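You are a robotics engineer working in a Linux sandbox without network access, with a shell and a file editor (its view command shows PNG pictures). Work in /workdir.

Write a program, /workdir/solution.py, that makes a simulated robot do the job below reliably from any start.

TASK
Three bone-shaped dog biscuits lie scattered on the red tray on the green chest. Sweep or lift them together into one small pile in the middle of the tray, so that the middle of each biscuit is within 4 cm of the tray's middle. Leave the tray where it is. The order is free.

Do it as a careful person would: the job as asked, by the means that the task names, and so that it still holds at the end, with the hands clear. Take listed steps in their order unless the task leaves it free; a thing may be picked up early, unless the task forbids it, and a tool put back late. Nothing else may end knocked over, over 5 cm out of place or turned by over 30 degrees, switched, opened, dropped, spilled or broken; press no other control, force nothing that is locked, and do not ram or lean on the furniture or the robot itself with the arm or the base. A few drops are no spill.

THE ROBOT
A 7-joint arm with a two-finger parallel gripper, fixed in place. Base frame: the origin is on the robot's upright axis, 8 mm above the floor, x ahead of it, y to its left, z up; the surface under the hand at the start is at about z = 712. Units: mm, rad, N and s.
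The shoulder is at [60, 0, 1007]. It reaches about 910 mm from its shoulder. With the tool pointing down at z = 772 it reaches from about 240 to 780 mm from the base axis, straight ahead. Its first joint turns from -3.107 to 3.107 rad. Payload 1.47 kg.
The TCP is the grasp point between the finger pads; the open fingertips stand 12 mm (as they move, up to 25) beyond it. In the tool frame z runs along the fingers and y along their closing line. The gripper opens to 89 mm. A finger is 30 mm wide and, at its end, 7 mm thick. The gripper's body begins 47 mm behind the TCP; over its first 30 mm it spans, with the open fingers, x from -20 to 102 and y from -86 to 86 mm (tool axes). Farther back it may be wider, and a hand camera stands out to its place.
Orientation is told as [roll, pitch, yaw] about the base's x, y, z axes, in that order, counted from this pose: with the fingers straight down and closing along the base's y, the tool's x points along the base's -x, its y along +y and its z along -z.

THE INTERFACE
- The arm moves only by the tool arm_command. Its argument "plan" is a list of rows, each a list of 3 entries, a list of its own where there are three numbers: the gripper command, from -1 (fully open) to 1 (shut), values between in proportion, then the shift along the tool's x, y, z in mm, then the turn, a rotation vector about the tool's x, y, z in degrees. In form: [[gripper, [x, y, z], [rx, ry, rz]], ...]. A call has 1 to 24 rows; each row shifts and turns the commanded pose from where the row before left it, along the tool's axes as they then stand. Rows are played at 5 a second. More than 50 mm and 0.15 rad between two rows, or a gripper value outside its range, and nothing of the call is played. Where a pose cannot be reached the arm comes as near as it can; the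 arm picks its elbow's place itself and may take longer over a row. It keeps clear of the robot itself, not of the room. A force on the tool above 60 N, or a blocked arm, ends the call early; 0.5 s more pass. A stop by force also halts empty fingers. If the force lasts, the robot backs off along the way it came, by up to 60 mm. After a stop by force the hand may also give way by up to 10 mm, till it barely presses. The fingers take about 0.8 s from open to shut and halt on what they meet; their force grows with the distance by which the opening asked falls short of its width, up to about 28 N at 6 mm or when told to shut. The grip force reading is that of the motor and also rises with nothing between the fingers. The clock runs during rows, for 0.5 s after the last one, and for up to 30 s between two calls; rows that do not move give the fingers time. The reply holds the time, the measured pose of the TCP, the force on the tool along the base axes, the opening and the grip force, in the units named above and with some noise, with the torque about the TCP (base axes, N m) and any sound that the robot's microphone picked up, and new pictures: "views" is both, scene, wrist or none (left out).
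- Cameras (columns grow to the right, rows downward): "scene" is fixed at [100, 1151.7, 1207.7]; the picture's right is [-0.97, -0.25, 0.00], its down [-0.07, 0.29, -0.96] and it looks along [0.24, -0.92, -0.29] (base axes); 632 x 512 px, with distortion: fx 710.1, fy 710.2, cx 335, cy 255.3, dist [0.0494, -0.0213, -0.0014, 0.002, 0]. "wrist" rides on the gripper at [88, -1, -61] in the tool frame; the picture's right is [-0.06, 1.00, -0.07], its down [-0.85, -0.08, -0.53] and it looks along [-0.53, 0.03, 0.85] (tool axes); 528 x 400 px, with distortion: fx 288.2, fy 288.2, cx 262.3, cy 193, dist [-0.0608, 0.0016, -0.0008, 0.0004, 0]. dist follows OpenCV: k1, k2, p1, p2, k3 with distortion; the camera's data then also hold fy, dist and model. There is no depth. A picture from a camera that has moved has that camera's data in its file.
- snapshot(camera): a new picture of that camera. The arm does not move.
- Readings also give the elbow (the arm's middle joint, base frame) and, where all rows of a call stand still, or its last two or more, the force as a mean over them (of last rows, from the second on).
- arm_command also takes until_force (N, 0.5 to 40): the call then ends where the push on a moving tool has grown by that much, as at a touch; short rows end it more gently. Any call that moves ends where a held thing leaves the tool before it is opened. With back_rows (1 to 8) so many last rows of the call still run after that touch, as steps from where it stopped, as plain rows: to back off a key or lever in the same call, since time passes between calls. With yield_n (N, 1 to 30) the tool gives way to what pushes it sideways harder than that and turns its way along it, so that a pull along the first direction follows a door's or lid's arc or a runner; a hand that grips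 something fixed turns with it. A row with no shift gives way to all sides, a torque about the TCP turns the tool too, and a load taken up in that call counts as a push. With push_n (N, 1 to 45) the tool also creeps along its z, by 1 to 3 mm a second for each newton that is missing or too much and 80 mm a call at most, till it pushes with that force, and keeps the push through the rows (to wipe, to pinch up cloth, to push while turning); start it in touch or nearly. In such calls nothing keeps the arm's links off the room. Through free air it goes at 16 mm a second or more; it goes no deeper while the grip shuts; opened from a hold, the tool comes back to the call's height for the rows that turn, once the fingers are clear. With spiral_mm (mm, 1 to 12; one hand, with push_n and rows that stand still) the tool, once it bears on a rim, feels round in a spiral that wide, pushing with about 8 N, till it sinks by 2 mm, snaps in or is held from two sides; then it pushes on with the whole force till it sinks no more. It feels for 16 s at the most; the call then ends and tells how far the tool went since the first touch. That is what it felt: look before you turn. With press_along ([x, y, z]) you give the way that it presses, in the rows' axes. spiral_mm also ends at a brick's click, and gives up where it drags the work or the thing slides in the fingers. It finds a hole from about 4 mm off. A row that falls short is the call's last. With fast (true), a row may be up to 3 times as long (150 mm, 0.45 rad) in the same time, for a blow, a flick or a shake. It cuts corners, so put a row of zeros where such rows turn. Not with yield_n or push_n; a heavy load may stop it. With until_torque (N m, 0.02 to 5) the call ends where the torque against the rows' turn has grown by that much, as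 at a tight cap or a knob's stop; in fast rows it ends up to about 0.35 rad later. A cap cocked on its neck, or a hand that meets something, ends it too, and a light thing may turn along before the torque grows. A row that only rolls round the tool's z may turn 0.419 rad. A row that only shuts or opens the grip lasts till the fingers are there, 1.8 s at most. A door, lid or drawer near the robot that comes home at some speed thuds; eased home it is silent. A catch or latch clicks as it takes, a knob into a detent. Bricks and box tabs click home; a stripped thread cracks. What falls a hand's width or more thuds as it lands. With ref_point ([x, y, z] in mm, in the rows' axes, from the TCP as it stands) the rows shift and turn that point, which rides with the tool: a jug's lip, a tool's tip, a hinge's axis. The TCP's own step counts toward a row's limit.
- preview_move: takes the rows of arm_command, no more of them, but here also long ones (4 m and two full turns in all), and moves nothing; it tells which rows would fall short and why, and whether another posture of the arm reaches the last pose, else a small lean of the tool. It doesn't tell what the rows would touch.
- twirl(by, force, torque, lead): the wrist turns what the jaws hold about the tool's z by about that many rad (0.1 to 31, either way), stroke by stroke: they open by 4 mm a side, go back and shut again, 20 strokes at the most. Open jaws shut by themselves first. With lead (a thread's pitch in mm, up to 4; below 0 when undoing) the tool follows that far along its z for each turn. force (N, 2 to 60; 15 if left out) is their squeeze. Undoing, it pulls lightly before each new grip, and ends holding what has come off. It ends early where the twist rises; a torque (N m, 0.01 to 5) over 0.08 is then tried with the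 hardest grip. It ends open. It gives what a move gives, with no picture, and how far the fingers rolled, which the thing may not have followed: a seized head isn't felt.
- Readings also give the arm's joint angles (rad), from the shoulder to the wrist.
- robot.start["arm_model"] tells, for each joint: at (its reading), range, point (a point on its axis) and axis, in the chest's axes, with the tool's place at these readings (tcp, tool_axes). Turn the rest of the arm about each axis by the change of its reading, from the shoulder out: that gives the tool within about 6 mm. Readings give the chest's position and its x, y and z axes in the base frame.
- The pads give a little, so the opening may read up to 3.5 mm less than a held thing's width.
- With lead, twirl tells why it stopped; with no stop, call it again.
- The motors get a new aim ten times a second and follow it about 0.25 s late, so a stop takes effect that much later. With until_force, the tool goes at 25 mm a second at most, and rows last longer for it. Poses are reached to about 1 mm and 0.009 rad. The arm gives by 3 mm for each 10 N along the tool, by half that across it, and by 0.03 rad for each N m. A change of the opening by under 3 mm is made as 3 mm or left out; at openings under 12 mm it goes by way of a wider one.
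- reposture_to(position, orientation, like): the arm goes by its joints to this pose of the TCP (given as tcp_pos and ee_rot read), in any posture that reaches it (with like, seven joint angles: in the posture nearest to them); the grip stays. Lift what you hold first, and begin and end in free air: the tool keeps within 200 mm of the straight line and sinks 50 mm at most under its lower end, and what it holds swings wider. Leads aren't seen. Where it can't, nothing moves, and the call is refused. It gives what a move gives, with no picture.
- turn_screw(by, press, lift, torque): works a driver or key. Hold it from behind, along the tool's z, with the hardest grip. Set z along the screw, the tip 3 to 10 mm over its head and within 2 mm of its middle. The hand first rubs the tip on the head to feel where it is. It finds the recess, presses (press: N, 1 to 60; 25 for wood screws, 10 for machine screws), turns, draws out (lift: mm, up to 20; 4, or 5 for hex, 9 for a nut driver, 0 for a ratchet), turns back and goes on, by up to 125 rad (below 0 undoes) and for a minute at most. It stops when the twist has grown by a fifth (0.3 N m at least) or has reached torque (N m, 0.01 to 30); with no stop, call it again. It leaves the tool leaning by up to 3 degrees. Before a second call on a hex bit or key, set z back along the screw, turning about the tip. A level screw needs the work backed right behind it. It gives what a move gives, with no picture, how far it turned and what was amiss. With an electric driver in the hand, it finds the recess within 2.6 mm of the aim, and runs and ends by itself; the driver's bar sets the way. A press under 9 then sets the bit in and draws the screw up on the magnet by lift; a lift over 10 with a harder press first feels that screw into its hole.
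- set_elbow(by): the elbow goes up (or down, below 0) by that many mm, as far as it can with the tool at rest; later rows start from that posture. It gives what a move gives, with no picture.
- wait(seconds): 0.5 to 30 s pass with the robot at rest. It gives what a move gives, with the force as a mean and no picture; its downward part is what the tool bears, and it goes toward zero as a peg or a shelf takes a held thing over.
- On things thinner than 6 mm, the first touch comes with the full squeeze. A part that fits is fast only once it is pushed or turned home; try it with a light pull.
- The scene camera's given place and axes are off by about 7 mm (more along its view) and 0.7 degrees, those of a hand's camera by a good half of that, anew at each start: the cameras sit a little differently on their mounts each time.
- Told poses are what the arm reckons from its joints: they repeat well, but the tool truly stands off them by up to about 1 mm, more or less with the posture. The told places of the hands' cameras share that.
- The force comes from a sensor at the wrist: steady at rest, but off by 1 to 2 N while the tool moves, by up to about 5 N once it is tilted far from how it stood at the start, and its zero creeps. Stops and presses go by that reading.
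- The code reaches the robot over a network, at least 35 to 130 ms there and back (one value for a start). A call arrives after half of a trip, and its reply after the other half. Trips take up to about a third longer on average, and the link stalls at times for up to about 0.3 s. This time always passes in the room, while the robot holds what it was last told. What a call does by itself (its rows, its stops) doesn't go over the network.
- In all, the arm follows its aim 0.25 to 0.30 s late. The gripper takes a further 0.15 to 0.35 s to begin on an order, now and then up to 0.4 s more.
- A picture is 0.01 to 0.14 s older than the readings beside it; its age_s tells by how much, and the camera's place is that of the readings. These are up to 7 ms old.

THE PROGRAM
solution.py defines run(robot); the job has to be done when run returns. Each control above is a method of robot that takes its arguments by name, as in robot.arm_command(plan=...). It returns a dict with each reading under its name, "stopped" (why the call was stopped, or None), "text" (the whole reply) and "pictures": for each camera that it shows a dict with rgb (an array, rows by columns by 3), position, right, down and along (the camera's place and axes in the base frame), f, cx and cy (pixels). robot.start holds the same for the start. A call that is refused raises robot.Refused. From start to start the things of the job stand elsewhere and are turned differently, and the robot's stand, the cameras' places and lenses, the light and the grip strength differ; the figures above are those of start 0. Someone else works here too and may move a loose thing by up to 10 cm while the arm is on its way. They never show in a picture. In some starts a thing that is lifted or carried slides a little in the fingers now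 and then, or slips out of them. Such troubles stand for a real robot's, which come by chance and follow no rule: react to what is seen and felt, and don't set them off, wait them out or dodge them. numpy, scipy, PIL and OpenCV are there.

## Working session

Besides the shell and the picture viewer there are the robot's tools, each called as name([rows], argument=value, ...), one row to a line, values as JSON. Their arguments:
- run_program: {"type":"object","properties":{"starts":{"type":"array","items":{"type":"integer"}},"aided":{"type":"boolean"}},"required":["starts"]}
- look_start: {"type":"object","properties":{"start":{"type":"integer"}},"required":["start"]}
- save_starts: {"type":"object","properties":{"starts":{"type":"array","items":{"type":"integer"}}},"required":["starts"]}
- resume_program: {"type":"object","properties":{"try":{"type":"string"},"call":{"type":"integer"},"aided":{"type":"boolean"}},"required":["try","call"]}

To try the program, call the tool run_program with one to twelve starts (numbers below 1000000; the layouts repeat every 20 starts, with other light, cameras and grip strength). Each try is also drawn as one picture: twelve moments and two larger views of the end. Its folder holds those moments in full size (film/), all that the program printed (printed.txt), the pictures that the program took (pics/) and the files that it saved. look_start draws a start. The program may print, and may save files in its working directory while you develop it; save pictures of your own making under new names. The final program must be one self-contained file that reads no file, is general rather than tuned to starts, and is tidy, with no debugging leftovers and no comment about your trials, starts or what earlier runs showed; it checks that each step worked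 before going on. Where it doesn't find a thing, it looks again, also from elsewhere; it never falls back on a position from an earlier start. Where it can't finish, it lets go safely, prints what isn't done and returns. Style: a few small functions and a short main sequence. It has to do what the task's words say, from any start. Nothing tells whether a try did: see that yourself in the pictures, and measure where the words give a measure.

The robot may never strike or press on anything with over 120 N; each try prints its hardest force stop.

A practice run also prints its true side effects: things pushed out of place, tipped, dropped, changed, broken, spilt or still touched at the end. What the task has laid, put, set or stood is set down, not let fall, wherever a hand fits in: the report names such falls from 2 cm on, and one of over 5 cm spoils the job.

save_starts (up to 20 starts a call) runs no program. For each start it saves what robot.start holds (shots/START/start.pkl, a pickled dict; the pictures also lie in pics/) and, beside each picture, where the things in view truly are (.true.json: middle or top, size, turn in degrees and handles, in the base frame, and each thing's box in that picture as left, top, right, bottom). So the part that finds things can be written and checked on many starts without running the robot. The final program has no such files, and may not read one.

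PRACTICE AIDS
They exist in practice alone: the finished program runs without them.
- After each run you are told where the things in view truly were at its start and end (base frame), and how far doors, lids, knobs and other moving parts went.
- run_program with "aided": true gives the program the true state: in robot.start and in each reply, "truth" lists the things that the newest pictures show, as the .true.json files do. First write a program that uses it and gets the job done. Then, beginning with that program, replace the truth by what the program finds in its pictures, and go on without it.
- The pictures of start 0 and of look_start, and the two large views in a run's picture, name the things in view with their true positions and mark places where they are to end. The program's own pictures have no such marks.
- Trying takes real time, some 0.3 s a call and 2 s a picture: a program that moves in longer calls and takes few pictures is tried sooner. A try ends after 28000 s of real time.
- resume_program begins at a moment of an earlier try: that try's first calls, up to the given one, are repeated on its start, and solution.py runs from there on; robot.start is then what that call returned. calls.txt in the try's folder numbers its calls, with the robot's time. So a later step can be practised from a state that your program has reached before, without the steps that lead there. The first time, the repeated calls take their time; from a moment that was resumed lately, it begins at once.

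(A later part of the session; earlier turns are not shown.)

```bash
cd /workdir; cut -c1-190 runs/006_start1/out.txt
```

```text
measure_tray/move 4.1 [640.1, 154.2, 1094.8] [0.0, 0.001, 2.273] w 89.0 F [0.0, 0.3, -0.1] j7 0.792  
measure_tray/look 4.9 [640.2, 153.7, 1094.6] [0.0, 0.002, 2.269] w 89.0 F [0.1, 0.1, -0.4] j7 0.794  
measure_tray/move 10.2 [479.8, 346.9, 1094.5] [0.002, 0.0, -0.871] w 89.0 F [0.1, 0.0, -0.3] j7 -1.77  
measure_tray/look 10.9 [480.0, 346.6, 1094.4] [0.0, 0.002, -0.875] w 89.0 F [0.1, 0.0, -0.3] j7 -1.768  
set_elbow 12.8 [480.0, 346.7, 1094.4] [0.0, 0.002, -0.875] w 89.0 F [0.1, 0.0, -0.3] j7 -1.71  
feel_floor/move 15.2 [576.3, 246.0, 800.1] [0.004, 0.005, -0.873] w 18.2 F [-0.3, -0.1, 0.2] j7 -2.117  
feel_floor/move 19.5 [576.0, 243.0, 741.1] [-0.005, 0.002, -0.873] w 17.9 F [-0.3, -0.2, 0.4] j7 -2.147 stopped in row 19: the force on the tool changed by as much as was asked; the commande
feel_floor/withdraw 20.6 [575.4, 242.8, 811.3] [-0.003, 0.002, -0.873] w 18.2 F [-0.2, 0.1, -0.6] j7 -2.087  
measure_tray/move 22.8 [495.0, 341.4, 1090.6] [0.002, -0.007, -0.862] w 88.3 F [0.0, -0.1, -0.3] j7 -1.73  
measure_tray/look 23.6 [495.1, 341.6, 1090.4] [0.0, -0.005, -0.862] w 88.3 F [0.0, -0.1, -0.2] j7 -1.731  
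measure_tray/move 28.8 [659.4, 151.6, 1089.9] [0.002, -0.002, 2.285] w 88.3 F [-0.3, -0.2, -0.4] j7 0.86  
measure_tray/look 29.6 [659.2, 151.7, 1090.4] [0.002, -0.002, 2.288] w 88.3 F [-0.2, -0.1, -0.4] j7 0.859  
pick/hover/move 35.6 [578.5, 245.5, 940.8] [0.003, 0.004, -0.864] w 48.3 F [-0.1, -0.3, -0.2] j7 -2.005  
pick/hover/move 37.7 [671.4, 213.4, 821.2] [0.0, -0.211, -0.857] w 48.3 F [-0.1, 0.0, -0.5] j7 -2.033  
pick/look 38.5 [671.2, 213.5, 821.2] [0.002, -0.211, -0.857] w 48.3 F [0.0, 0.1, -0.5] j7 -2.033  
pick/move 41.5 [680.7, 199.7, 770.9] [0.0, -0.211, -0.864] w 48.3 F [0.4, 0.1, -0.4] j7 -2.063  
pick/move 43.5 [683.4, 197.3, 745.1] [0.002, -0.211, -0.864] w 48.3 F [-0.1, -0.1, -0.6] j7 -2.065  
pick/grip 45.0 [683.4, 197.2, 745.1] [0.002, -0.211, -0.864] w 26.2 F [-0.1, -0.1, -0.6] j7 -2.065  
lay/move 46.2 [683.5, 197.3, 761.0] [-0.007, -0.213, -0.862] w 26.2 F [0.0, 0.4, -0.5] j7 -2.059  
lay/move 48.5 [568.8, 257.4, 761.3] [0.0, -0.209, -0.864] w 26.2 F [0.1, -0.1, -0.6] j7 -1.911  
lay/move 49.3 [570.1, 259.5, 761.1] [-0.002, -0.209, -0.864] w 26.2 F [0.2, 0.1, -0.9] j7 -1.909  
lay/move 51.2 [570.5, 258.9, 745.1] [0.002, -0.211, -0.861] w 26.2 F [0.4, -0.4, 1.7] j7 -1.915  
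let_go/grip 52.8 [570.0, 258.8, 744.3] [0.002, -0.21, -0.861] w 35.5 F [0.1, 0.1, -0.4] j7 -1.915  
let_go/withdraw 53.9 [560.2, 269.5, 813.4] [0.004, -0.21, -0.861] w 35.5 F [0.2, 0.5, -0.7] j7 -1.868  
measure_tray/move 56.2 [495.8, 340.4, 1090.0] [0.0, 0.0, -0.859] w 89.0 F [-0.1, 0.0, -0.8] j7 -1.763  
measure_tray/look 56.9 [496.6, 341.3, 1090.4] [-0.002, 0.0, -0.859] w 89.0 F [-0.1, 0.1, -0.4] j7 -1.765  
measure_tray/move 62.2 [660.1, 151.2, 1090.3] [0.0, 0.0, 2.283] w 89.0 F [0.0, 0.0, 0.2] j7 0.848  
measure_tray/look 63.0 [659.4, 150.3, 1090.2] [0.0, 0.0, 2.285] w 89.0 F [0.0, 0.2, -0.2] j7 0.843  
pick/hover/move 65.5 [578.1, 246.7, 941.6] [0.0, 0.002, 2.276] w 48.3 F [-0.2, -0.1, -0.3] j7 0.871  
pick/hover/move 67.5 [475.5, 271.8, 821.1] [-0.002, -0.207, 2.281] w 48.3 F [-0.2, 0.1, -0.3] j7 0.75  
pick/look 68.2 [475.7, 271.5, 821.3] [-0.002, -0.207, 2.281] w 48.3 F [-0.2, 0.1, -0.3] j7 0.75  
pick/move 71.3 [466.3, 285.2, 770.1] [0.0, -0.217, 2.281] w 48.3 F [0.2, -0.1, -0.3] j7 0.703  
pick/move 73.3 [462.6, 288.4, 744.5] [0.0, -0.208, 2.281] w 48.3 F [-0.1, -0.2, -0.1] j7 0.682  
pick/grip 75.4 [462.6, 288.5, 744.6] [0.0, -0.208, 2.281] w 26.2 F [-0.1, -0.2, 0.1] j7 0.682  
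lay/move 76.4 [462.4, 288.0, 761.0] [0.0, -0.208, 2.281] w 26.2 F [-0.1, -0.2, -0.3] j7 0.707  
lay/move 78.7 [553.6, 204.9, 759.9] [0.002, -0.208, 2.283] w 26.2 F [-0.3, 0.2, 0.1] j7 0.55  
lay/move 79.5 [553.3, 203.5, 761.3] [0.0, -0.211, 2.281] w 26.2 F [-0.7, 0.8, -0.2] j7 0.546  
lay/move 81.3 [553.3, 203.9, 744.8] [0.002, -0.215, 2.281] w 26.2 F [0.0, -0.2, 0.9] j7 0.534  
let_go/grip 82.7 [553.3, 203.9, 744.8] [0.002, -0.215, 2.281] w 35.5 F [0.1, -0.1, -0.2] j7 0.534  
let_go/withdraw 83.8 [561.7, 192.6, 813.1] [0.0, -0.215, 2.281] w 35.5 F [-0.4, 0.0, -0.1] j7 0.579  
measure_tray/move 86.0 [659.6, 150.8, 1090.9] [-0.004, 0.0, 2.279] w 89.0 F [0.3, -0.4, -0.5] j7 0.84  
measure_tray/look 86.8 [659.4, 151.6, 1091.2] [-0.004, 0.002, 2.277] w 89.0 F [0.2, -0.1, -0.4] j7 0.841  
measure_tray/move 92.0 [496.5, 339.5, 1091.8] [0.0, -0.005, -0.853] w 89.0 F [-0.1, 0.2, -0.1] j7 -1.763  
measure_tray/look 92.8 [496.6, 339.5, 1091.5] [-0.002, -0.003, -0.857] w 89.0 F [0.0, 0.1, -0.4] j7 -1.761  
pick/hover/move 98.7 [578.0, 245.6, 941.2] [0.002, -0.005, 2.278] w 47.7 F [0.0, 0.3, 0.0] j7 0.876  
pick/hover/move 100.7 [581.0, 349.0, 820.8] [0.0, -0.21, 2.281] w 47.7 F [-0.2, -0.4, -0.1] j7 0.915  
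pick/look 101.5 [580.7, 348.8, 820.3] [0.0, -0.21, 2.281] w 47.7 F [0.1, -0.2, -0.3] j7 0.913  
pick/move 104.5 [571.8, 362.9, 770.3] [0.0, -0.21, 2.281] w 47.7 F [0.2, -0.2, -0.3] j7 0.906  
pick/move 106.4 [568.6, 365.6, 745.8] [0.0, -0.21, 2.281] w 47.7 F [0.0, -0.2, -0.2] j7 0.89  
pick/grip 108.5 [568.6, 365.7, 746.0] [0.0, -0.21, 2.281] w 26.2 F [0.1, 0.0, -0.2] j7 0.89  
lay/move 109.7 [567.9, 365.6, 761.4] [0.0, -0.21, 2.281] w 26.2 F [0.1, -0.3, -0.4] j7 0.901  
lay/move 112.0 [626.2, 267.2, 762.4] [0.0, -0.21, 2.283] w 26.2 F [-0.1, 0.0, -0.6] j7 0.744  
lay/move 112.8 [626.2, 265.7, 762.5] [0.0, -0.209, 2.281] w 26.2 F [-0.4, -0.1, -0.5] j7 0.742  
lay/move 114.5 [626.2, 266.8, 745.8] [-0.001, -0.209, 2.281] w 26.2 F [-0.6, -0.3, 2.2] j7 0.737  
let_go/grip 115.9 [626.3, 267.0, 745.0] [-0.001, -0.209, 2.281] w 35.5 F [-0.1, -0.3, -0.1] j7 0.735  
let_go/withdraw 117.1 [635.1, 256.4, 812.8] [-0.001, -0.209, 2.281] w 35.5 F [-0.1, -0.2, -0.3] j7 0.761  
measure_tray/move 120.0 [660.3, 150.7, 1091.4] [0.003, 0.002, 2.279] w 89.0 F [0.1, 0.1, -0.3] j7 0.859  
measure_tray/look 121.6 [660.3, 150.4, 1091.3] [0.003, 0.002, 2.279] w 89.0 F [-0.1, 0.0, -0.5] j7 0.857  
measure_tray/move 126.8 [496.2, 340.6, 1091.4] [0.002, 0.0, -0.862] w 89.0 F [-0.3, 0.0, -0.4] j7 -1.752  
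measure_tray/look 127.6 [496.1, 341.1, 1091.3] [0.002, 0.0, -0.864] w 89.0 F [0.0, 0.0, -0.3] j7 -1.751  
sweep/move 131.4 [642.6, 301.5, 771.8] [0.003, 0.003, -0.862] w 4.5 F [-0.1, -0.1, -0.3] j7 -2.066  
sweep/move 133.1 [643.7, 302.6, 763.0] [-0.004, 0.002, -0.853] w 4.5 F [-0.1, 0.2, -0.3] j7 -2.068  
sweep/move 134.9 [643.6, 301.7, 745.0] [0.0, -0.002, -0.859] w 4.5 F [-0.1, 0.0, -0.3] j7 -2.07  
sweep/move 137.0 [615.0, 275.9, 746.0] [0.0, -0.002, -0.859] w 4.5 F [0.2, 0.2, -0.3] j7 -2.135  
sweep/move 137.8 [618.1, 279.8, 746.1] [0.0, -0.002, -0.857] w 4.5 F [0.1, 0.2, -0.3] j7 -2.126  
sweep/withdraw 139.0 [618.9, 279.1, 776.4] [0.0, -0.002, -0.859] w 4.5 F [-0.1, 0.0, -0.4] j7 -2.108  
sweep/move 140.3 [514.6, 191.8, 770.2] [0.003, -0.002, -0.857] w 4.5 F [0.0, 0.2, -0.4] j7 -2.227  
sweep/move 141.2 [515.6, 191.7, 763.6] [0.0, -0.002, -0.857] w 4.5 F [-0.1, -0.1, -0.4] j7 -2.234  
sweep/move 142.8 [514.6, 190.6, 746.0] [-0.002, 0.007, -0.857] w 4.5 F [0.0, -0.1, -0.4] j7 -2.265  
sweep/move 144.9 [542.1, 214.9, 746.4] [-0.002, -0.002, -0.857] w 4.5 F [-0.2, 0.0, -0.2] j7 -2.234  
sweep/move 145.7 [538.5, 211.1, 745.9] [-0.002, -0.002, -0.857] w 4.5 F [0.0, -0.3, -0.7] j7 -2.239  
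sweep/withdraw 146.8 [537.7, 211.7, 775.5] [-0.002, -0.002, -0.857] w 4.5 F [-0.2, -0.2, -0.5] j7 -2.199  
measure_tray/move 150.0 [497.5, 338.7, 1091.6] [0.002, 0.0, -0.862] w 89.0 F [-0.2, -0.1, -0.2] j7 -1.775  
measure_tray/look 150.8 [497.5, 338.7, 1091.6] [0.002, 0.0, -0.862] w 89.0 F [-0.2, 0.1, -0.2] j7 -1.773  
measure_tray/move 156.3 [660.0, 151.4, 1091.2] [0.002, 0.0, 2.283] w 89.0 F [0.0, 0.2, -0.4] j7 0.84  
measure_tray/look 157.8 [659.9, 151.2, 1091.8] [0.002, 0.0, 2.283] w 89.0 F [-0.2, 0.3, -0.2] j7 0.841  
```

View /workdir/runs/006_start4/film.png

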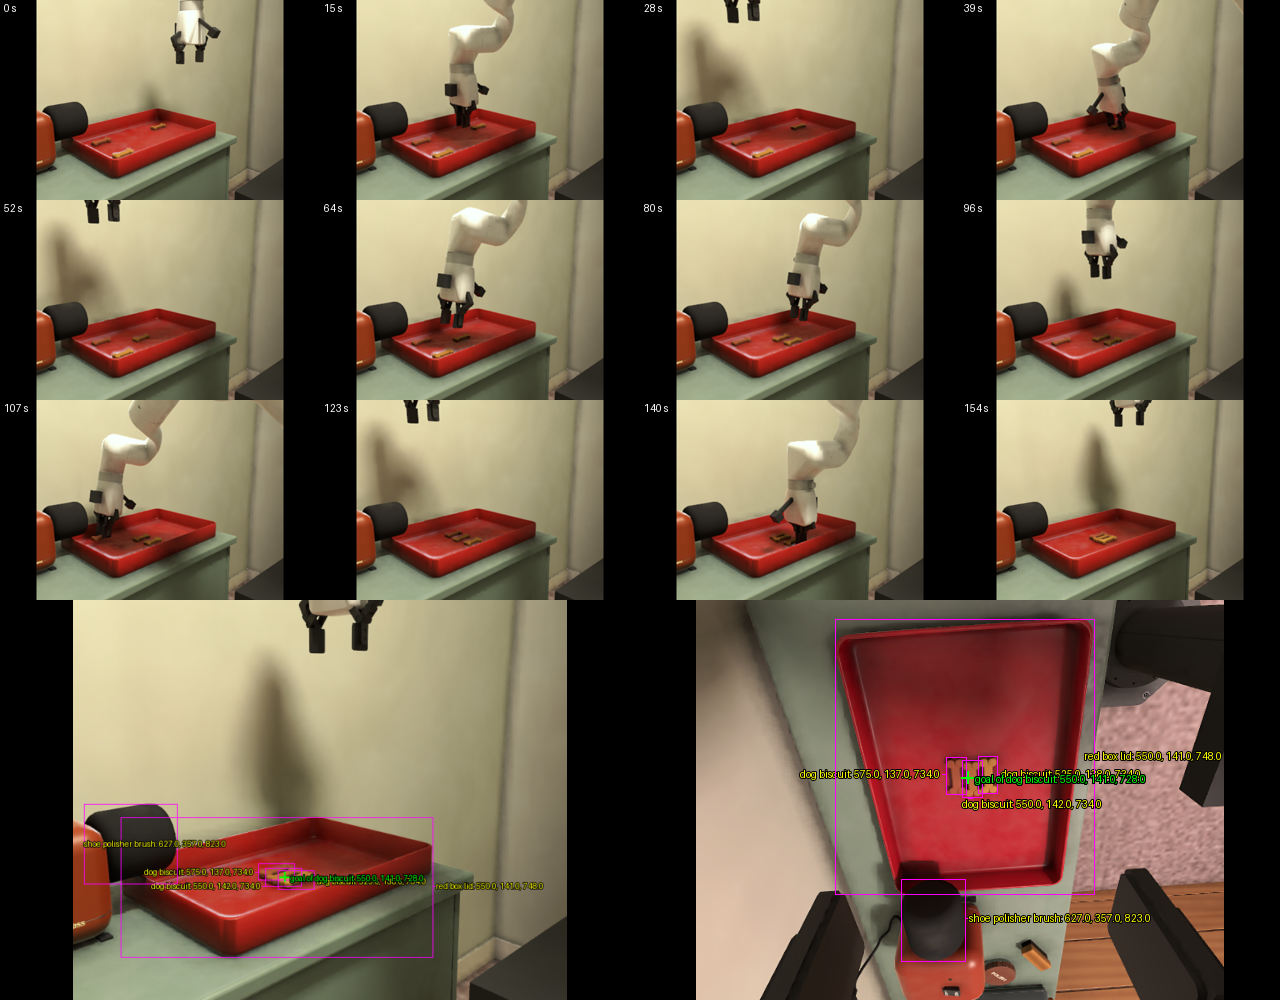

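run_program(starts=[100,101,102,103,104,105,106,107,108,109,110,111])

```text
start 100: the program ran to its end; ended at 160 s after 76 calls; force stops 0; side effects: none; picture: runs/007_start100/film.png
truly, at the start (base frame, mm): dog biscuit middle [426.0, 164.0, 723.0], turned 92.0 degrees; red lid top [489.0, 46.0, 717.0], turned 92.0 degrees; dog biscuit middle [542.0, -72.0, 723.0], turned 92.0 degrees; dog biscuit middle [556.0, 158.0, 723.0], turned 92.0 degrees; shoe polisher brush middle [579.0, 371.0, 812.0], turned to 0.0 degrees (shut 0.0, open 360.0); shoe polisher middle [574.0, 496.0, 787.0], turned -88.0 degrees; red box lid middle [489.0, 46.0, 737.0], turned 92.0 degrees; polish brush middle [353.0, 457.0, 728.0], turned 108.0 degrees; shoe polisher cord middle [714.0, 535.0, 742.0]; shoe polisher plug middle [763.0, 563.0, 852.0], turned -88.0 degrees
truly, at the end (base frame, mm): dog biscuit middle [464.0, 43.0, 723.0], turned 91.0 degrees; red lid top [489.0, 46.0, 717.0], turned 92.0 degrees; dog biscuit middle [490.0, 44.0, 723.0], turned 91.0 degrees; dog biscuit middle [516.0, 44.0, 723.0], turned 91.0 degrees; red box lid middle [489.0, 46.0, 737.0], turned 92.0 degrees
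truly, parts that move: shoe polisher brush turns from 0 (shut) to 360 (open) degrees: 0 at the start, 0 to 0 on the way, 0 at the end; shoe polisher power switch turns from -7 (shut) to 7 (open) degrees: -7 at the start, -7 to -7 on the way, -7 at the end; shoe chest top drawer slides from 0 (shut) to 320 (open) mm: 0 at the start, 0 to 0 on the way, 0 at the end
Done: the biscuits lie [26, 26, 4] mm from the tray's middle.

start 101: the program ran to its end; ended at 150 s after 76 calls; force stops 0; side effects: none; picture: runs/007_start101/film.png
truly, at the start (base frame, mm): dog biscuit middle [453.0, 299.0, 722.0], turned 130.0 degrees; red lid top [577.0, 246.0, 716.0], turned 130.0 degrees; dog biscuit middle [692.0, 187.0, 722.0], turned 130.0 degrees; dog biscuit middle [559.0, 375.0, 722.0], turned 130.0 degrees; red box lid middle [577.0, 246.0, 736.0], turned 130.0 degrees; shoe polisher brush middle [451.0, 473.0, 811.0], turned to -0.0 degrees (shut 0.0, open 360.0); shoe polisher power switch middle [355.0, 556.0, 866.0], turned to -7.0 degrees (shut -7.0, open 7.0)
truly, at the end (base frame, mm): dog biscuit middle [561.0, 227.0, 722.0], turned 130.0 degrees; red lid top [577.0, 246.0, 716.0], turned 130.0 degrees; dog biscuit middle [579.0, 247.0, 722.0], turned 130.0 degrees; dog biscuit middle [601.0, 261.0, 722.0], turned 130.0 degrees; red box lid middle [577.0, 246.0, 736.0], turned 130.0 degrees
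truly, parts that move: shoe polisher brush turns from 0 (shut) to 360 (open) degrees: -0 at the start, -0 to -0 on the way, 0 at the end; shoe polisher power switch turns from -7 (shut) to 7 (open) degrees: -7 at the start, -7 to -7 on the way, -7 at the end; shoe chest top drawer slides from 0 (shut) to 320 (open) mm: 0 at the start, 0 to 0 on the way, 0 at the end
Done: the biscuits lie [26, 4, 29] mm from the tray's middle.

start 102: the program ran to its end; ended at 155 s after 76 calls; force stops 0; side effects: none; picture: runs/007_start102/film.png
truly, at the start (base frame, mm): dog biscuit middle [499.0, 152.0, 734.0], turned 70.0 degrees; red lid top [515.0, 18.0, 728.0], turned 70.0 degrees; dog biscuit middle [521.0, -111.0, 734.0], turned 70.0 degrees; dog biscuit middle [618.0, 98.0, 734.0], turned 70.0 degrees; red box lid middle [515.0, 18.0, 748.0], turned 70.0 degrees; shoe polisher brush middle [645.0, 288.0, 823.0], turned to 0.0 degrees (shut 0.0, open 360.0); polish brush middle [492.0, 415.0, 739.0], turned 108.0 degrees; shoe polisher power switch middle [638.0, 414.0, 879.0], turned to -7.0 degrees (shut -7.0, open 7.0); shoe polisher middle [658.0, 412.0, 798.0], turned -96.0 degrees
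truly, at the end (base frame, mm): dog biscuit middle [491.0, 26.0, 734.0], turned 70.0 degrees; red lid top [515.0, 18.0, 728.0], turned 70.0 degrees; dog biscuit middle [516.0, 19.0, 734.0], turned 70.0 degrees; dog biscuit middle [540.0, 7.0, 734.0], turned 70.0 degrees; red box lid middle [515.0, 18.0, 748.0], turned 70.0 degrees
truly, parts that move: shoe polisher brush turns from 0 (shut) to 360 (open) degrees: 0 at the start, 0 to 0 on the way, 0 at the end; shoe polisher power switch turns from -7 (shut) to 7 (open) degrees: -7 at the start, -7 to -7 on the way, -7 at the end; shoe chest top drawer slides from 0 (shut) to 320 (open) mm: 0 at the start, 0 to 0 on the way, 0 at the end
Done: the biscuits lie [27, 27, 5] mm from the tray's middle.

start 103: the program ran to its end; ended at 156 s after 76 calls; force stops 0; side effects: none; picture: runs/007_start103/film.png
truly, at the start (base frame, mm): dog biscuit middle [508.0, 193.0, 724.0], turned 86.0 degrees; red lid top [560.0, 70.0, 718.0], turned 86.0 degrees; dog biscuit middle [603.0, -53.0, 724.0], turned 86.0 degrees; dog biscuit middle [637.0, 175.0, 724.0], turned 86.0 degrees; red box lid middle [560.0, 70.0, 738.0], turned 86.0 degrees; shoe polisher brush middle [645.0, 342.0, 813.0], turned to 0.0 degrees (shut 0.0, open 360.0)
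truly, at the end (base frame, mm): dog biscuit middle [536.0, 69.0, 724.0], turned 85.0 degrees; red lid top [561.0, 70.0, 718.0], turned 86.0 degrees; dog biscuit middle [562.0, 69.0, 724.0], turned 85.0 degrees; dog biscuit middle [588.0, 65.0, 724.0], turned 85.0 degrees; red box lid middle [561.0, 70.0, 738.0], turned 86.0 degrees
truly, parts that move: shoe polisher brush turns from 0 (shut) to 360 (open) degrees: 0 at the start, 0 to 0 on the way, 0 at the end; shoe polisher power switch turns from -7 (shut) to 7 (open) degrees: -7 at the start, -7 to -7 on the way, -7 at the end; shoe chest top drawer slides from 0 (shut) to 320 (open) mm: 0 at the start, 0 to 0 on the way, 0 at the end
Done: the biscuits lie [26, 27, 2] mm from the tray's middle.

start 104: the program ran to its end; ended at 155 s after 76 calls; force stops 0; side effects: none; picture: runs/007_start104/film.png
truly, at the start (base frame, mm): dog biscuit middle [488.0, 260.0, 734.0], turned 91.0 degrees; red lid top [550.0, 141.0, 728.0], turned 91.0 degrees; dog biscuit middle [601.0, 21.0, 734.0], turned 91.0 degrees; dog biscuit middle [618.0, 251.0, 734.0], turned 91.0 degrees; red box lid middle [550.0, 141.0, 748.0], turned 91.0 degrees; shoe polisher brush middle [627.0, 357.0, 823.0], turned to -0.0 degrees (shut 0.0, open 360.0)
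truly, at the end (base frame, mm): dog biscuit middle [527.0, 141.0, 734.0], turned 91.0 degrees; red lid top [551.0, 141.0, 728.0], turned 91.0 degrees; dog biscuit middle [552.0, 139.0, 734.0], turned 91.0 degrees; dog biscuit middle [578.0, 140.0, 734.0], turned 91.0 degrees; red box lid middle [551.0, 141.0, 748.0], turned 91.0 degrees; shoe polisher brush middle [627.0, 357.0, 823.0], turned to 0.0 degrees (shut 0.0, open 360.0)
truly, parts that move: shoe polisher brush turns from 0 (shut) to 360 (open) degrees: -0 at the start, -0 to -0 on the way, 0 at the end; shoe polisher power switch turns from -7 (shut) to 7 (open) degrees: -7 at the start, -7 to -7 on the way, -7 at the end; shoe chest top drawer slides from 0 (shut) to 320 (open) mm: 0 at the start, 0 to 0 on the way, 0 at the end
Done: the biscuits lie [26, 26, 2] mm from the tray's middle.

start 105: the program ran to its end; ended at 155 s after 76 calls; force stops 0; side effects: none; picture: runs/007_start105/film.png
truly, at the start (base frame, mm): dog biscuit middle [394.0, 246.0, 735.0], turned 91.0 degrees; red lid top [457.0, 127.0, 729.0], turned 91.0 degrees; dog biscuit middle [509.0, 8.0, 735.0], turned 91.0 degrees; dog biscuit middle [524.0, 239.0, 735.0], turned 91.0 degrees; polish brush middle [397.0, 550.0, 740.0], turned 107.0 degrees; polish tin lid middle [364.0, 662.0, 740.0], turned 139.0 degrees; shoe polisher power switch middle [555.0, 510.0, 879.0], turned to -7.0 degrees (shut -7.0, open 7.0); brown polish tin middle [364.0, 662.0, 734.0], turned 139.0 degrees; shoe polisher brush middle [578.0, 385.0, 824.0], turned to -0.0 degrees (shut 0.0, open 360.0); shoe polisher middle [575.0, 510.0, 799.0], turned -89.0 degrees; red box lid middle [457.0, 127.0, 749.0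], turned 91.0 degrees
truly, at the end (base frame, mm): dog biscuit middle [432.0, 126.0, 735.0], turned 91.0 degrees; red lid top [459.0, 128.0, 729.0], turned 91.0 degrees; dog biscuit middle [459.0, 129.0, 735.0], turned 91.0 degrees; dog biscuit middle [486.0, 127.0, 735.0], turned 91.0 degrees; red box lid middle [459.0, 128.0, 749.0], turned 91.0 degrees
truly, parts that move: shoe polisher power switch turns from -7 (shut) to 7 (open) degrees: -7 at the start, -7 to -7 on the way, -7 at the end; shoe polisher brush turns from 0 (shut) to 360 (open) degrees: -0 at the start, -0 to -0 on the way, -0 at the end; shoe chest top drawer slides from 0 (shut) to 320 (open) mm: 0 at the start, 0 to 0 on the way, 0 at the end
Done: the biscuits lie [28, 28, 0] mm from the tray's middle.

start 106: the program ran to its end; ended at 160 s after 76 calls; force stops 0; side effects: none; picture: runs/007_start106/film.png
truly, at the start (base frame, mm): dog biscuit middle [491.0, 177.0, 721.0], turned 79.0 degrees; red lid top [527.0, 48.0, 715.0], turned 79.0 degrees; dog biscuit middle [553.0, -80.0, 721.0], turned 79.0 degrees; dog biscuit middle [617.0, 142.0, 721.0], turned 79.0 degrees; red box lid middle [527.0, 48.0, 735.0], turned 79.0 degrees
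truly, at the end (base frame, mm): dog biscuit middle [503.0, 52.0, 721.0], turned 79.0 degrees; red lid top [527.0, 48.0, 715.0], turned 79.0 degrees; dog biscuit middle [528.0, 46.0, 721.0], turned 79.0 degrees; dog biscuit middle [554.0, 40.0, 721.0], turned 79.0 degrees; red box lid middle [527.0, 48.0, 735.0], turned 79.0 degrees
truly, parts that move: shoe polisher brush turns from 0 (shut) to 360 (open) degrees: 0 at the start, 0 to 0 on the way, 0 at the end; shoe polisher power switch turns from -7 (shut) to 7 (open) degrees: -7 at the start, -7 to -7 on the way, -7 at the end; shoe chest top drawer slides from 0 (shut) to 320 (open) mm: 0 at the start, 0 to 0 on the way, 0 at the end
Done: the biscuits lie [26, 27, 4] mm from the tray's middle.

start 107: the program ran to its end; ended at 147 s after 76 calls; force stops 0; side effects: none; picture: runs/007_start107/film.png
truly, at the start (base frame, mm): dog biscuit middle [459.0, 253.0, 736.0], turned 87.0 degrees; red lid top [514.0, 131.0, 730.0], turned 87.0 degrees; dog biscuit middle [558.0, 9.0, 736.0], turned 87.0 degrees; dog biscuit middle [589.0, 238.0, 736.0], turned 87.0 degrees; red box lid middle [514.0, 131.0, 750.0], turned 87.0 degrees; shoe polisher brush middle [604.0, 350.0, 825.0], turned to -0.0 degrees (shut 0.0, open 360.0); shoe polisher power switch middle [590.0, 476.0, 881.0], turned to -7.0 degrees (shut -7.0, open 7.0)
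truly, at the end (base frame, mm): dog biscuit middle [489.0, 133.0, 736.0], turned 87.0 degrees; red lid top [514.0, 131.0, 730.0], turned 87.0 degrees; dog biscuit middle [515.0, 131.0, 736.0], turned 87.0 degrees; dog biscuit middle [540.0, 128.0, 736.0], turned 87.0 degrees; red box lid middle [514.0, 131.0, 750.0], turned 87.0 degrees
truly, parts that move: shoe polisher brush turns from 0 (shut) to 360 (open) degrees: -0 at the start, -0 to -0 on the way, 0 at the end; shoe polisher power switch turns from -7 (shut) to 7 (open) degrees: -7 at the start, -7 to -7 on the way, -7 at the end; shoe chest top drawer slides from 0 (shut) to 320 (open) mm: 0 at the start, 0 to 0 on the way, 0 at the end
Done: the biscuits lie [27, 26, 2] mm from the tray's middle.

start 108: the program ran to its end; ended at 156 s after 76 calls; force stops 0; side effects: none; picture: runs/007_start108/film.png
truly, at the start (base frame, mm): dog biscuit middle [385.0, 242.0, 733.0], turned 101.0 degrees; red lid top [466.0, 135.0, 727.0], turned 101.0 degrees; dog biscuit middle [537.0, 26.0, 733.0], turned 101.0 degrees; dog biscuit middle [514.0, 256.0, 733.0], turned 101.0 degrees; red box lid middle [466.0, 135.0, 747.0], turned 101.0 degrees; shoe polisher brush middle [504.0, 479.0, 822.0], turned to 0.0 degrees (shut 0.0, open 360.0)
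truly, at the end (base frame, mm): dog biscuit middle [443.0, 126.0, 733.0], turned 100.0 degrees; red lid top [466.0, 135.0, 727.0], turned 101.0 degrees; dog biscuit middle [466.0, 137.0, 733.0], turned 100.0 degrees; dog biscuit middle [492.0, 134.0, 733.0], turned 100.0 degrees; red box lid middle [466.0, 135.0, 747.0], turned 101.0 degrees
truly, parts that move: shoe polisher brush turns from 0 (shut) to 360 (open) degrees: 0 at the start, 0 to 0 on the way, 0 at the end; shoe polisher power switch turns from -7 (shut) to 7 (open) degrees: -7 at the start, -7 to -7 on the way, -7 at the end
Done: the biscuits lie [27, 27, 2] mm from the tray's middle.

start 109: the program ran to its end; ended at 154 s after 76 calls; force stops 0; side effects: none; picture: runs/007_start109/film.png
truly, at the start (base frame, mm): dog biscuit middle [429.0, 219.0, 728.0], turned 87.0 degrees; red lid top [482.0, 96.0, 722.0], turned 87.0 degrees; dog biscuit middle [525.0, -27.0, 728.0], turned 87.0 degrees; dog biscuit middle [559.0, 202.0, 728.0], turned 87.0 degrees; red box lid middle [482.0, 96.0, 742.0], turned 87.0 degrees
truly, at the end (base frame, mm): dog biscuit middle [457.0, 97.0, 728.0], turned 87.0 degrees; red lid top [483.0, 96.0, 722.0], turned 87.0 degrees; dog biscuit middle [484.0, 94.0, 728.0], turned 87.0 degrees; dog biscuit middle [510.0, 92.0, 728.0], turned 87.0 degrees; red box lid middle [483.0, 96.0, 742.0], turned 87.0 degrees
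truly, parts that move: shoe polisher brush turns from 0 (shut) to 360 (open) degrees: -0 at the start, -0 to -0 on the way, 0 at the end; shoe polisher power switch turns from -7 (shut) to 7 (open) degrees: -7 at the start, -7 to -7 on the way, -7 at the end; shoe chest top drawer slides from 0 (shut) to 320 (open) mm: 0 at the start, 0 to 0 on the way, 0 at the end
Done: the biscuits lie [27, 28, 2] mm from the tray's middle.

start 110: the program ran to its end; ended at 166 s after 80 calls; force stops 0; side effects: none; picture: runs/007_start110/film.png
truly, at the start (base frame, mm): dog biscuit middle [415.0, 201.0, 729.0], turned 84.0 degrees; red lid top [462.0, 75.0, 723.0], turned 84.0 degrees; dog biscuit middle [499.0, -49.0, 729.0], turned 84.0 degrees; dog biscuit middle [543.0, 177.0, 729.0], turned 84.0 degrees; shoe polisher brush middle [608.0, 316.0, 818.0], turned to -0.0 degrees (shut 0.0, open 360.0); shoe polisher middle [621.0, 440.0, 793.0], turned -96.0 degrees; polish brush middle [424.0, 483.0, 734.0], turned 50.0 degrees; red box lid middle [462.0, 75.0, 743.0], turned 84.0 degrees; polish tin lid middle [444.0, 595.0, 735.0], turned 70.0 degrees; brown polish tin middle [444.0, 595.0, 728.0], turned 70.0 degrees; shoe polisher plug middle [818.0, 479.0, 859.0], turned -96.0 degrees; shoe polisher cord middle [766.0, 459.0, 749.0]
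truly, at the end (base frame, mm): dog biscuit middle [437.0, 78.0, 729.0], turned 84.0 degrees; red lid top [462.0, 75.0, 723.0], turned 84.0 degrees; dog biscuit middle [463.0, 72.0, 729.0], turned 84.0 degrees; dog biscuit middle [489.0, 73.0, 729.0], turned 84.0 degrees; red box lid middle [462.0, 75.0, 743.0], turned 84.0 degrees
truly, parts that move: shoe polisher brush turns from 0 (shut) to 360 (open) degrees: -0 at the start, -0 to -0 on the way, 0 at the end; shoe polisher power switch turns from -7 (shut) to 7 (open) degrees: -7 at the start, -7 to -7 on the way, -7 at the end; shoe chest top drawer slides from 0 (shut) to 320 (open) mm: 0 at the start, 0 to 0 on the way, 0 at the end
Done: the biscuits lie [26, 28, 3] mm from the tray's middle.

start 111: the program ran to its end; ended at 152 s after 76 calls; force stops 0; side effects: none; picture: runs/007_start111/film.png
truly, at the start (base frame, mm): dog biscuit middle [559.0, 215.0, 727.0], turned 89.0 degrees; red lid top [617.0, 94.0, 721.0], turned 89.0 degrees; dog biscuit middle [665.0, -27.0, 727.0], turned 89.0 degrees; dog biscuit middle [688.0, 203.0, 727.0], turned 89.0 degrees; shoe polisher power switch middle [636.0, 474.0, 871.0], turned to -7.0 degrees (shut -7.0, open 7.0); polish brush middle [501.0, 553.0, 732.0], turned 97.0 degrees; shoe polisher brush middle [654.0, 349.0, 816.0], turned to -0.0 degrees (shut 0.0, open 360.0); shoe polisher middle [656.0, 474.0, 791.0], turned -91.0 degrees; polish tin lid middle [570.0, 631.0, 732.0], turned 53.0 degrees; brown polish tin middle [570.0, 631.0, 726.0], turned 53.0 degrees
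truly, at the end (base frame, mm): dog biscuit middle [594.0, 94.0, 727.0], turned 89.0 degrees; red lid top [619.0, 94.0, 721.0], turned 89.0 degrees; dog biscuit middle [620.0, 95.0, 727.0], turned 89.0 degrees; dog biscuit middle [646.0, 92.0, 727.0], turned 89.0 degrees; red box lid middle [619.0, 94.0, 741.0], turned 89.0 degrees
truly, parts that move: shoe polisher power switch turns from -7 (shut) to 7 (open) degrees: -7 at the start, -7 to -7 on the way, -7 at the end; shoe polisher brush turns from 0 (shut) to 360 (open) degrees: -0 at the start, -0 to -0 on the way, 0 at the end; shoe chest top drawer slides from 0 (shut) to 320 (open) mm: 0 at the start, 0 to 0 on the way, 0 at the end
Done: the biscuits lie [27, 28, 1] mm from the tray's middle.
```

```bash
cd /workdir; for s in 105 111 100; do grep -E "feel_floor" runs/007_start$s/out.txt | cut -c1-150; done; echo; cut -c1-110 runs/007_start110/out.txt | grep look; grep -c stopped runs/007*/out.txt; grep -h -E "sound|heard" runs/007*/out.txt | head; sed -n 5,9p runs/007_start105/calls.txt | cut -c1-400
```

```text
feel_floor/move 14.3 [453.3, 128.9, 799.3] [0.005, -0.002, 1.571] w 18.0 F [-0.1, 0.0, 0.3] j7 1.857  
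feel_floor/move 18.0 [454.2, 128.9, 754.2] [0.004, -0.004, 1.571] w 18.0 F [-0.1, -0.4, 0.6] j7 1.792 stopped in row 15: the force on the tool changed
feel_floor/withdraw 19.2 [454.1, 128.6, 824.0] [0.002, -0.004, 1.571] w 18.0 F [0.1, -0.1, 0.1] j7 1.862  
feel_floor/move 14.3 [613.8, 90.4, 799.6] [0.005, -0.001, 1.563] w 18.5 F [-0.1, -0.2, 0.1] j7 1.468  
feel_floor/move 18.4 [615.0, 91.3, 745.7] [0.003, -0.001, 1.563] w 18.5 F [-0.3, -0.2, 0.6] j7 1.428 stopped in row 17: the force on the tool changed 
feel_floor/withdraw 19.6 [614.7, 91.0, 816.0] [0.003, -0.001, 1.563] w 18.5 F [-0.1, -0.2, 0.3] j7 1.484  
feel_floor/move 14.3 [487.5, 44.9, 799.8] [0.007, 0.002, 1.571] w 18.4 F [0.2, 0.2, 0.1] j7 1.707  
feel_floor/move 18.7 [486.6, 45.1, 742.1] [-0.003, 0.0, 1.571] w 18.4 F [0.0, 0.1, 0.4] j7 1.738 stopped in row 19: the force on the tool changed by a
feel_floor/withdraw 20.0 [486.3, 44.6, 812.3] [-0.005, -0.002, 1.572] w 18.4 F [-0.2, 0.2, -0.1] j7 1.695  

measure_tray/look 3.9 [500.7, 184.1, 1094.7] [0.005, -0.001, -1.66] w 88.7 F [0.0, 0.1, -0.2] j7 -1.084  
measure_tray/look 10.2 [480.3, -64.0, 1095.5] [0.005, -0.002, 1.49] w 88.7 F [-0.2, 0.3, -0.2] j7 1.518  
measure_tray/look 12.1 [446.6, -55.0, 1124.6] [0.0, 0.002, 1.456] w 88.7 F [-0.1, 0.1, -0.1] j7 1.574  
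measure_tray/look 18.3 [475.6, 194.8, 1125.2] [0.0, -0.002, -1.686] w 88.7 F [-0.4, 0.0, -0.1] j7 -1.016  
measure_tray/look 30.6 [476.5, 196.2, 1098.5] [0.003, 0.004, -1.686] w 88.7 F [-0.2, 0.1, -0.1] j7 -1.014  
measure_tray/look 36.8 [447.4, -52.7, 1099.2] [0.003, 0.0, 1.466] w 88.7 F [0.0, 0.4, -0.2] j7 1.573  
pick/look 45.7 [500.0, -21.1, 828.2] [-0.003, -0.209, -1.686] w 48.3 F [-0.1, 0.3, -0.2] j7 -1.248  
measure_tray/look 65.0 [473.8, 198.4, 1098.0] [0.002, -0.005, -1.684] w 88.4 F [0.0, 0.3, -0.3] j7 -0.998  
measure_tray/look 71.2 [447.2, -51.3, 1098.7] [0.0, -0.003, 1.458] w 88.4 F [-0.1, 0.4, -0.1] j7 1.613  
pick/look 76.5 [411.7, 172.6, 828.2] [0.004, -0.21, 1.459] w 48.3 F [-0.1, 0.2, 0.1] j7 1.78  
measure_tray/look 95.8 [446.3, -50.7, 1098.8] [0.0, -0.003, 1.457] w 88.7 F [-0.2, 0.5, -0.2] j7 1.6  
measure_tray/look 102.0 [475.7, 199.2, 1099.2] [0.004, -0.002, -1.688] w 88.7 F [-0.1, 0.2, -0.1] j7 -1.002  
pick/look 110.8 [539.8, 146.8, 827.6] [-0.002, -0.21, 1.459] w 47.9 F [-0.3, 0.2, -0.1] j7 1.662  
measure_tray/look 131.6 [446.8, -49.5, 1099.0] [-0.004, 0.002, 1.454] w 88.7 F [0.1, 0.3, -0.2] j7 1.599  
measure_tray/look 137.9 [475.2, 198.6, 1098.9] [-0.005, -0.003, -1.684] w 88.7 F [-0.2, 0.2, -0.1] j7 -1.009  
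measure_tray/look 159.8 [476.6, 200.2, 1097.9] [0.003, -0.007, -1.684] w 88.7 F [-0.1, 0.3, 0.1] j7 -1.004  
measure_tray/look 166.0 [445.6, -51.1, 1097.7] [0.004, -0.005, 1.456] w 88.7 F [0.1, 0.5, 0.0] j7 1.593  
runs/007_start100/out.txt:3
runs/007_start101/out.txt:1
runs/007_start102/out.txt:3
runs/007_start103/out.txt:2
runs/007_start104/out.txt:2
runs/007_start105/out.txt:2
runs/007_start106/out.txt:3
runs/007_start107/out.txt:2
runs/007_start108/out.txt:2
runs/007_start109/out.txt:2
runs/007_start110/out.txt:1
runs/007_start111/out.txt:1
5 12.0 s set_elbow
6 14.3 s arm_command
7 18.0 s arm_command
8 19.2 s arm_command
9 21.5 s arm_command
```

```bash
cd /workdir; python - <<'E'
import pickle,glob
for d in ['runs/006_start1','runs/003_start5','runs/003_start11']:
    L=pickle.load(open(d+'/log.pkl','rb'))
    print(d,[(t[:6],r['t'],[x['top'][:2] for x in r['truth'] if x['name']=='red lid']) for t,r in L if r.get('pictures')])
E
grep -h stopped runs/007_start1{00,05,03}/out.txt | cut -c1-130; grep -E "grip|sweep" runs/007_start111/out.txt | cut -c1-120;  sed -n 1,3p runs/007_start110/out.txt
```

```text
runs/006_start1 [('start', 0.0, [[577.0, 246.0]]), ('measur', 4.9, [[577.0, 246.0]]), ('measur', 10.9, [[577.0, 246.0]]), ('measur', 23.6, [[577.0, 246.0]]), ('measur', 29.6, [[577.0, 246.0]]), ('pick/l', 38.5, [[577.0, 246.0]]), ('measur', 56.9, [[578.0, 246.0]]), ('measur', 63.0, [[578.0, 246.0]]), ('pick/l', 68.2, [[578.0, 246.0]]), ('measur', 86.8, [[578.0, 246.0]]), ('measur', 92.8, [[578.0, 246.0]]), ('pick/l', 101.5, [[578.0, 246.0]]), ('measur', 121.6, [[578.0, 246.0]]), ('measur', 127.6, [[578.0, 246.0]]), ('measur', 150.8, [[578.0, 246.0]]), ('measur', 157.8, [[578.0, 246.0]])]
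runs/003_start5 [('start', 0.0, [[457.0, 127.0]]), ('hiA', 11.9, [[457.0, 127.0]]), ('hiB', 18.3, [[457.0, 127.0]]), ('hover', 25.7, [[457.0, 127.0]]), ('low', 28.2, [[457.0, 127.0]]), ('grip', 29.8, [[457.0, 127.0]]), ('carry', 33.0, [[457.0, 127.0]]), ('rel', 36.3, [[457.0, 127.0]]), ('hi', 43.7, [[457.0, 127.0]]), ('hover', 47.7, [[457.0, 127.0]]), ('low', 50.2, [[457.0, 127.0]]), ('grip', 51.7, [[457.0, 127.0]]), ('carry', 54.9, [[457.0, 127.0]]), ('rel', 57.7, [[457.0, 127.0]]), ('hi', 61.5, [[457.0, 127.0]]), ('hover', 65.5, [[457.0, 127.0]]), ('low', 68.0, [[457.0, 127.0]]), ('grip', 69.0, [[457.0, 127.0]]), ('carry', 72.0, [[457.0, 127.0]]), ('rel', 75.3, [[457.0, 127.0]]), ('hi', 79.1, [[457.0, 127.0]]), ('sw1', 86.2, [[457.0, 127.0]]), ('sw1', 94.0, [[457.0, 127.0]]), ('end150', 97.5, [[457.0, 127.0]]), ('end', 100.2, [[457.0, 127.0]])]
runs/003_start11 [('start', 0.0, [[617.0, 94.0]]), ('hiA', 10.5, [[617.0, 94.0]]), ('hiB', 17.0, [[617.0, 94.0]]), ('hover', 24.5, [[617.0, 94.0]]), ('low', 27.1, [[617.0, 94.0]]), ('grip', 28.7, [[617.0, 94.0]]), ('carry', 32.0, [[617.0, 94.0]]), ('rel', 35.4, [[617.0, 94.0]]), ('hi', 43.1, [[617.0, 94.0]]), ('hover', 47.2, [[617.0, 94.0]]), ('low', 49.9, [[617.0, 94.0]]), ('grip', 51.0, [[617.0, 94.0]]), ('carry', 54.8, [[617.0, 94.0]]), ('rel', 57.7, [[617.0, 94.0]]), ('hi', 61.6, [[617.0, 94.0]]), ('hover', 65.7, [[617.0, 94.0]]), ('low', 68.3, [[617.0, 94.0]]), ('grip', 69.3, [[617.0, 94.0]]), ('carry', 73.0, [[617.0, 94.0]]), ('rel', 76.5, [[617.0, 94.0]]), ('hi', 80.4, [[617.0, 94.0]]), ('sw1', 87.6, [[617.0, 94.0]]), ('sw1', 95.7, [[617.0, 94.0]]), ('end150', 99.4, [[617.0, 94.0]]), ('end', 102.1, [[617.0, 94.0]])]
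feel_floor/move 18.7 [486.6, 45.1, 742.1] [-0.003, 0.0, 1.571] w 18.4 F [0.0, 0.1, 0.4] j7 1.738 stopped in row 19: the force on t
lay/move 50.6 [491.8, 59.0, 750.4] [0.002, -0.21, -1.555] w 25.8 F [0.0, 0.1, -0.1] j7 -1.065 stopped in row 6: the force on the t
lay/move 118.1 [539.8, 29.8, 746.3] [0.002, -0.211, 1.595] w 25.8 F [0.2, 0.2, 0.0] j7 1.281 stopped in row 6: the force on the to
feel_floor/move 18.0 [454.2, 128.9, 754.2] [0.004, -0.004, 1.571] w 18.0 F [-0.1, -0.4, 0.6] j7 1.792 stopped in row 15: the force
lay/move 114.3 [508.5, 115.4, 759.0] [-0.004, -0.213, 1.595] w 26.8 F [-0.3, -0.2, 0.6] j7 1.271 stopped in row 6: the force on th
feel_floor/move 18.9 [559.0, 68.9, 743.2] [0.005, 0.0, 1.48] w 17.6 F [-0.5, 0.2, 0.6] j7 1.323 stopped in row 18: the force on th
lay/move 48.6 [564.9, 82.2, 751.0] [0.009, -0.21, -1.644] w 26.0 F [-0.5, -0.1, 0.7] j7 -1.426 stopped in row 6: the force on the 
pick/grip 41.3 [665.0, -11.8, 750.3] [-0.005, -0.209, -1.578] w 26.5 F [-0.7, -0.5, 0.1] j7 -1.489  
let_go/grip 49.2 [619.2, 110.0, 748.5] [-0.005, -0.21, -1.578] w 35.2 F [-0.3, 0.0, -0.2] j7 -1.265  
pick/grip 72.1 [560.4, 201.5, 750.1] [0.002, -0.206, 1.559] w 26.5 F [-0.2, 0.0, -0.2] j7 1.379  
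let_go/grip 79.6 [571.7, 80.4, 749.3] [0.0, -0.215, 1.55] w 35.2 F [-0.1, -0.4, 0.1] j7 1.127  
pick/grip 106.5 [690.0, 190.3, 749.1] [-0.007, -0.209, 1.564] w 26.5 F [-0.1, -0.1, 0.4] j7 1.426  
let_go/grip 114.0 [668.8, 78.9, 749.5] [0.002, -0.211, 1.553] w 35.2 F [-0.2, -0.3, 0.1] j7 1.211  
sweep/move 127.7 [703.5, 93.4, 774.9] [-0.001, 0.0, -1.583] w 4.5 F [-0.5, 0.1, -0.1] j7 -1.511  
sweep/move 128.6 [705.2, 93.6, 769.1] [0.0, -0.002, -1.583] w 4.5 F [-0.1, -0.2, -0.1] j7 -1.511  
sweep/move 130.2 [705.4, 93.2, 749.7] [0.0, -0.002, -1.583] w 4.5 F [-0.1, -0.1, 0.1] j7 -1.513  
sweep/move 132.4 [666.6, 94.5, 751.1] [0.0, -0.002, -1.583] w 4.5 F [-0.4, 0.3, -0.1] j7 -1.51  
sweep/move 133.2 [671.6, 93.5, 750.9] [0.0, 0.007, -1.581] w 4.5 F [-0.3, 0.4, -0.1] j7 -1.518  
sweep/withdraw 134.4 [671.0, 93.5, 780.1] [0.0, 0.007, -1.583] w 4.5 F [-0.2, -0.1, 0.1] j7 -1.51  
sweep/move 135.8 [534.3, 95.5, 777.3] [0.004, 0.0, -1.581] w 4.5 F [0.1, 0.2, -0.1] j7 -1.461  
sweep/move 136.8 [534.0, 95.6, 766.8] [-0.002, 0.0, -1.583] w 4.5 F [-0.2, -0.1, 0.1] j7 -1.466  
sweep/move 138.4 [534.0, 96.3, 751.1] [-0.002, -0.002, -1.583] w 4.5 F [-0.4, -0.3, 0.1] j7 -1.473  
sweep/move 140.6 [570.4, 94.9, 750.3] [-0.004, -0.002, -1.583] w 4.5 F [-0.2, 0.0, 0.1] j7 -1.491  
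sweep/move 141.4 [564.5, 95.1, 750.4] [-0.002, -0.002, -1.583] w 4.5 F [0.1, -0.1, 0.0] j7 -1.487  
sweep/withdraw 142.7 [565.4, 94.9, 781.6] [0.002, 0.0, -1.583] w 4.5 F [0.2, 0.2, 0.1] j7 -1.468  
measure_tray/move 3.1 [501.0, 183.8, 1094.8] [0.003, 0.0, -1.663] w 88.7 F [-0.2, 0.2, -0.3] j7 -1.082  
measure_tray/look 3.9 [500.7, 184.1, 1094.7] [0.005, -0.001, -1.66] w 88.7 F [0.0, 0.1, -0.2] j7 -1.084  
measure_tray/move 9.2 [480.3, -64.4, 1095.5] [0.005, -0.003, 1.487] w 88.7 F [-0.3, 0.2, -0.2] j7 1.52  
```

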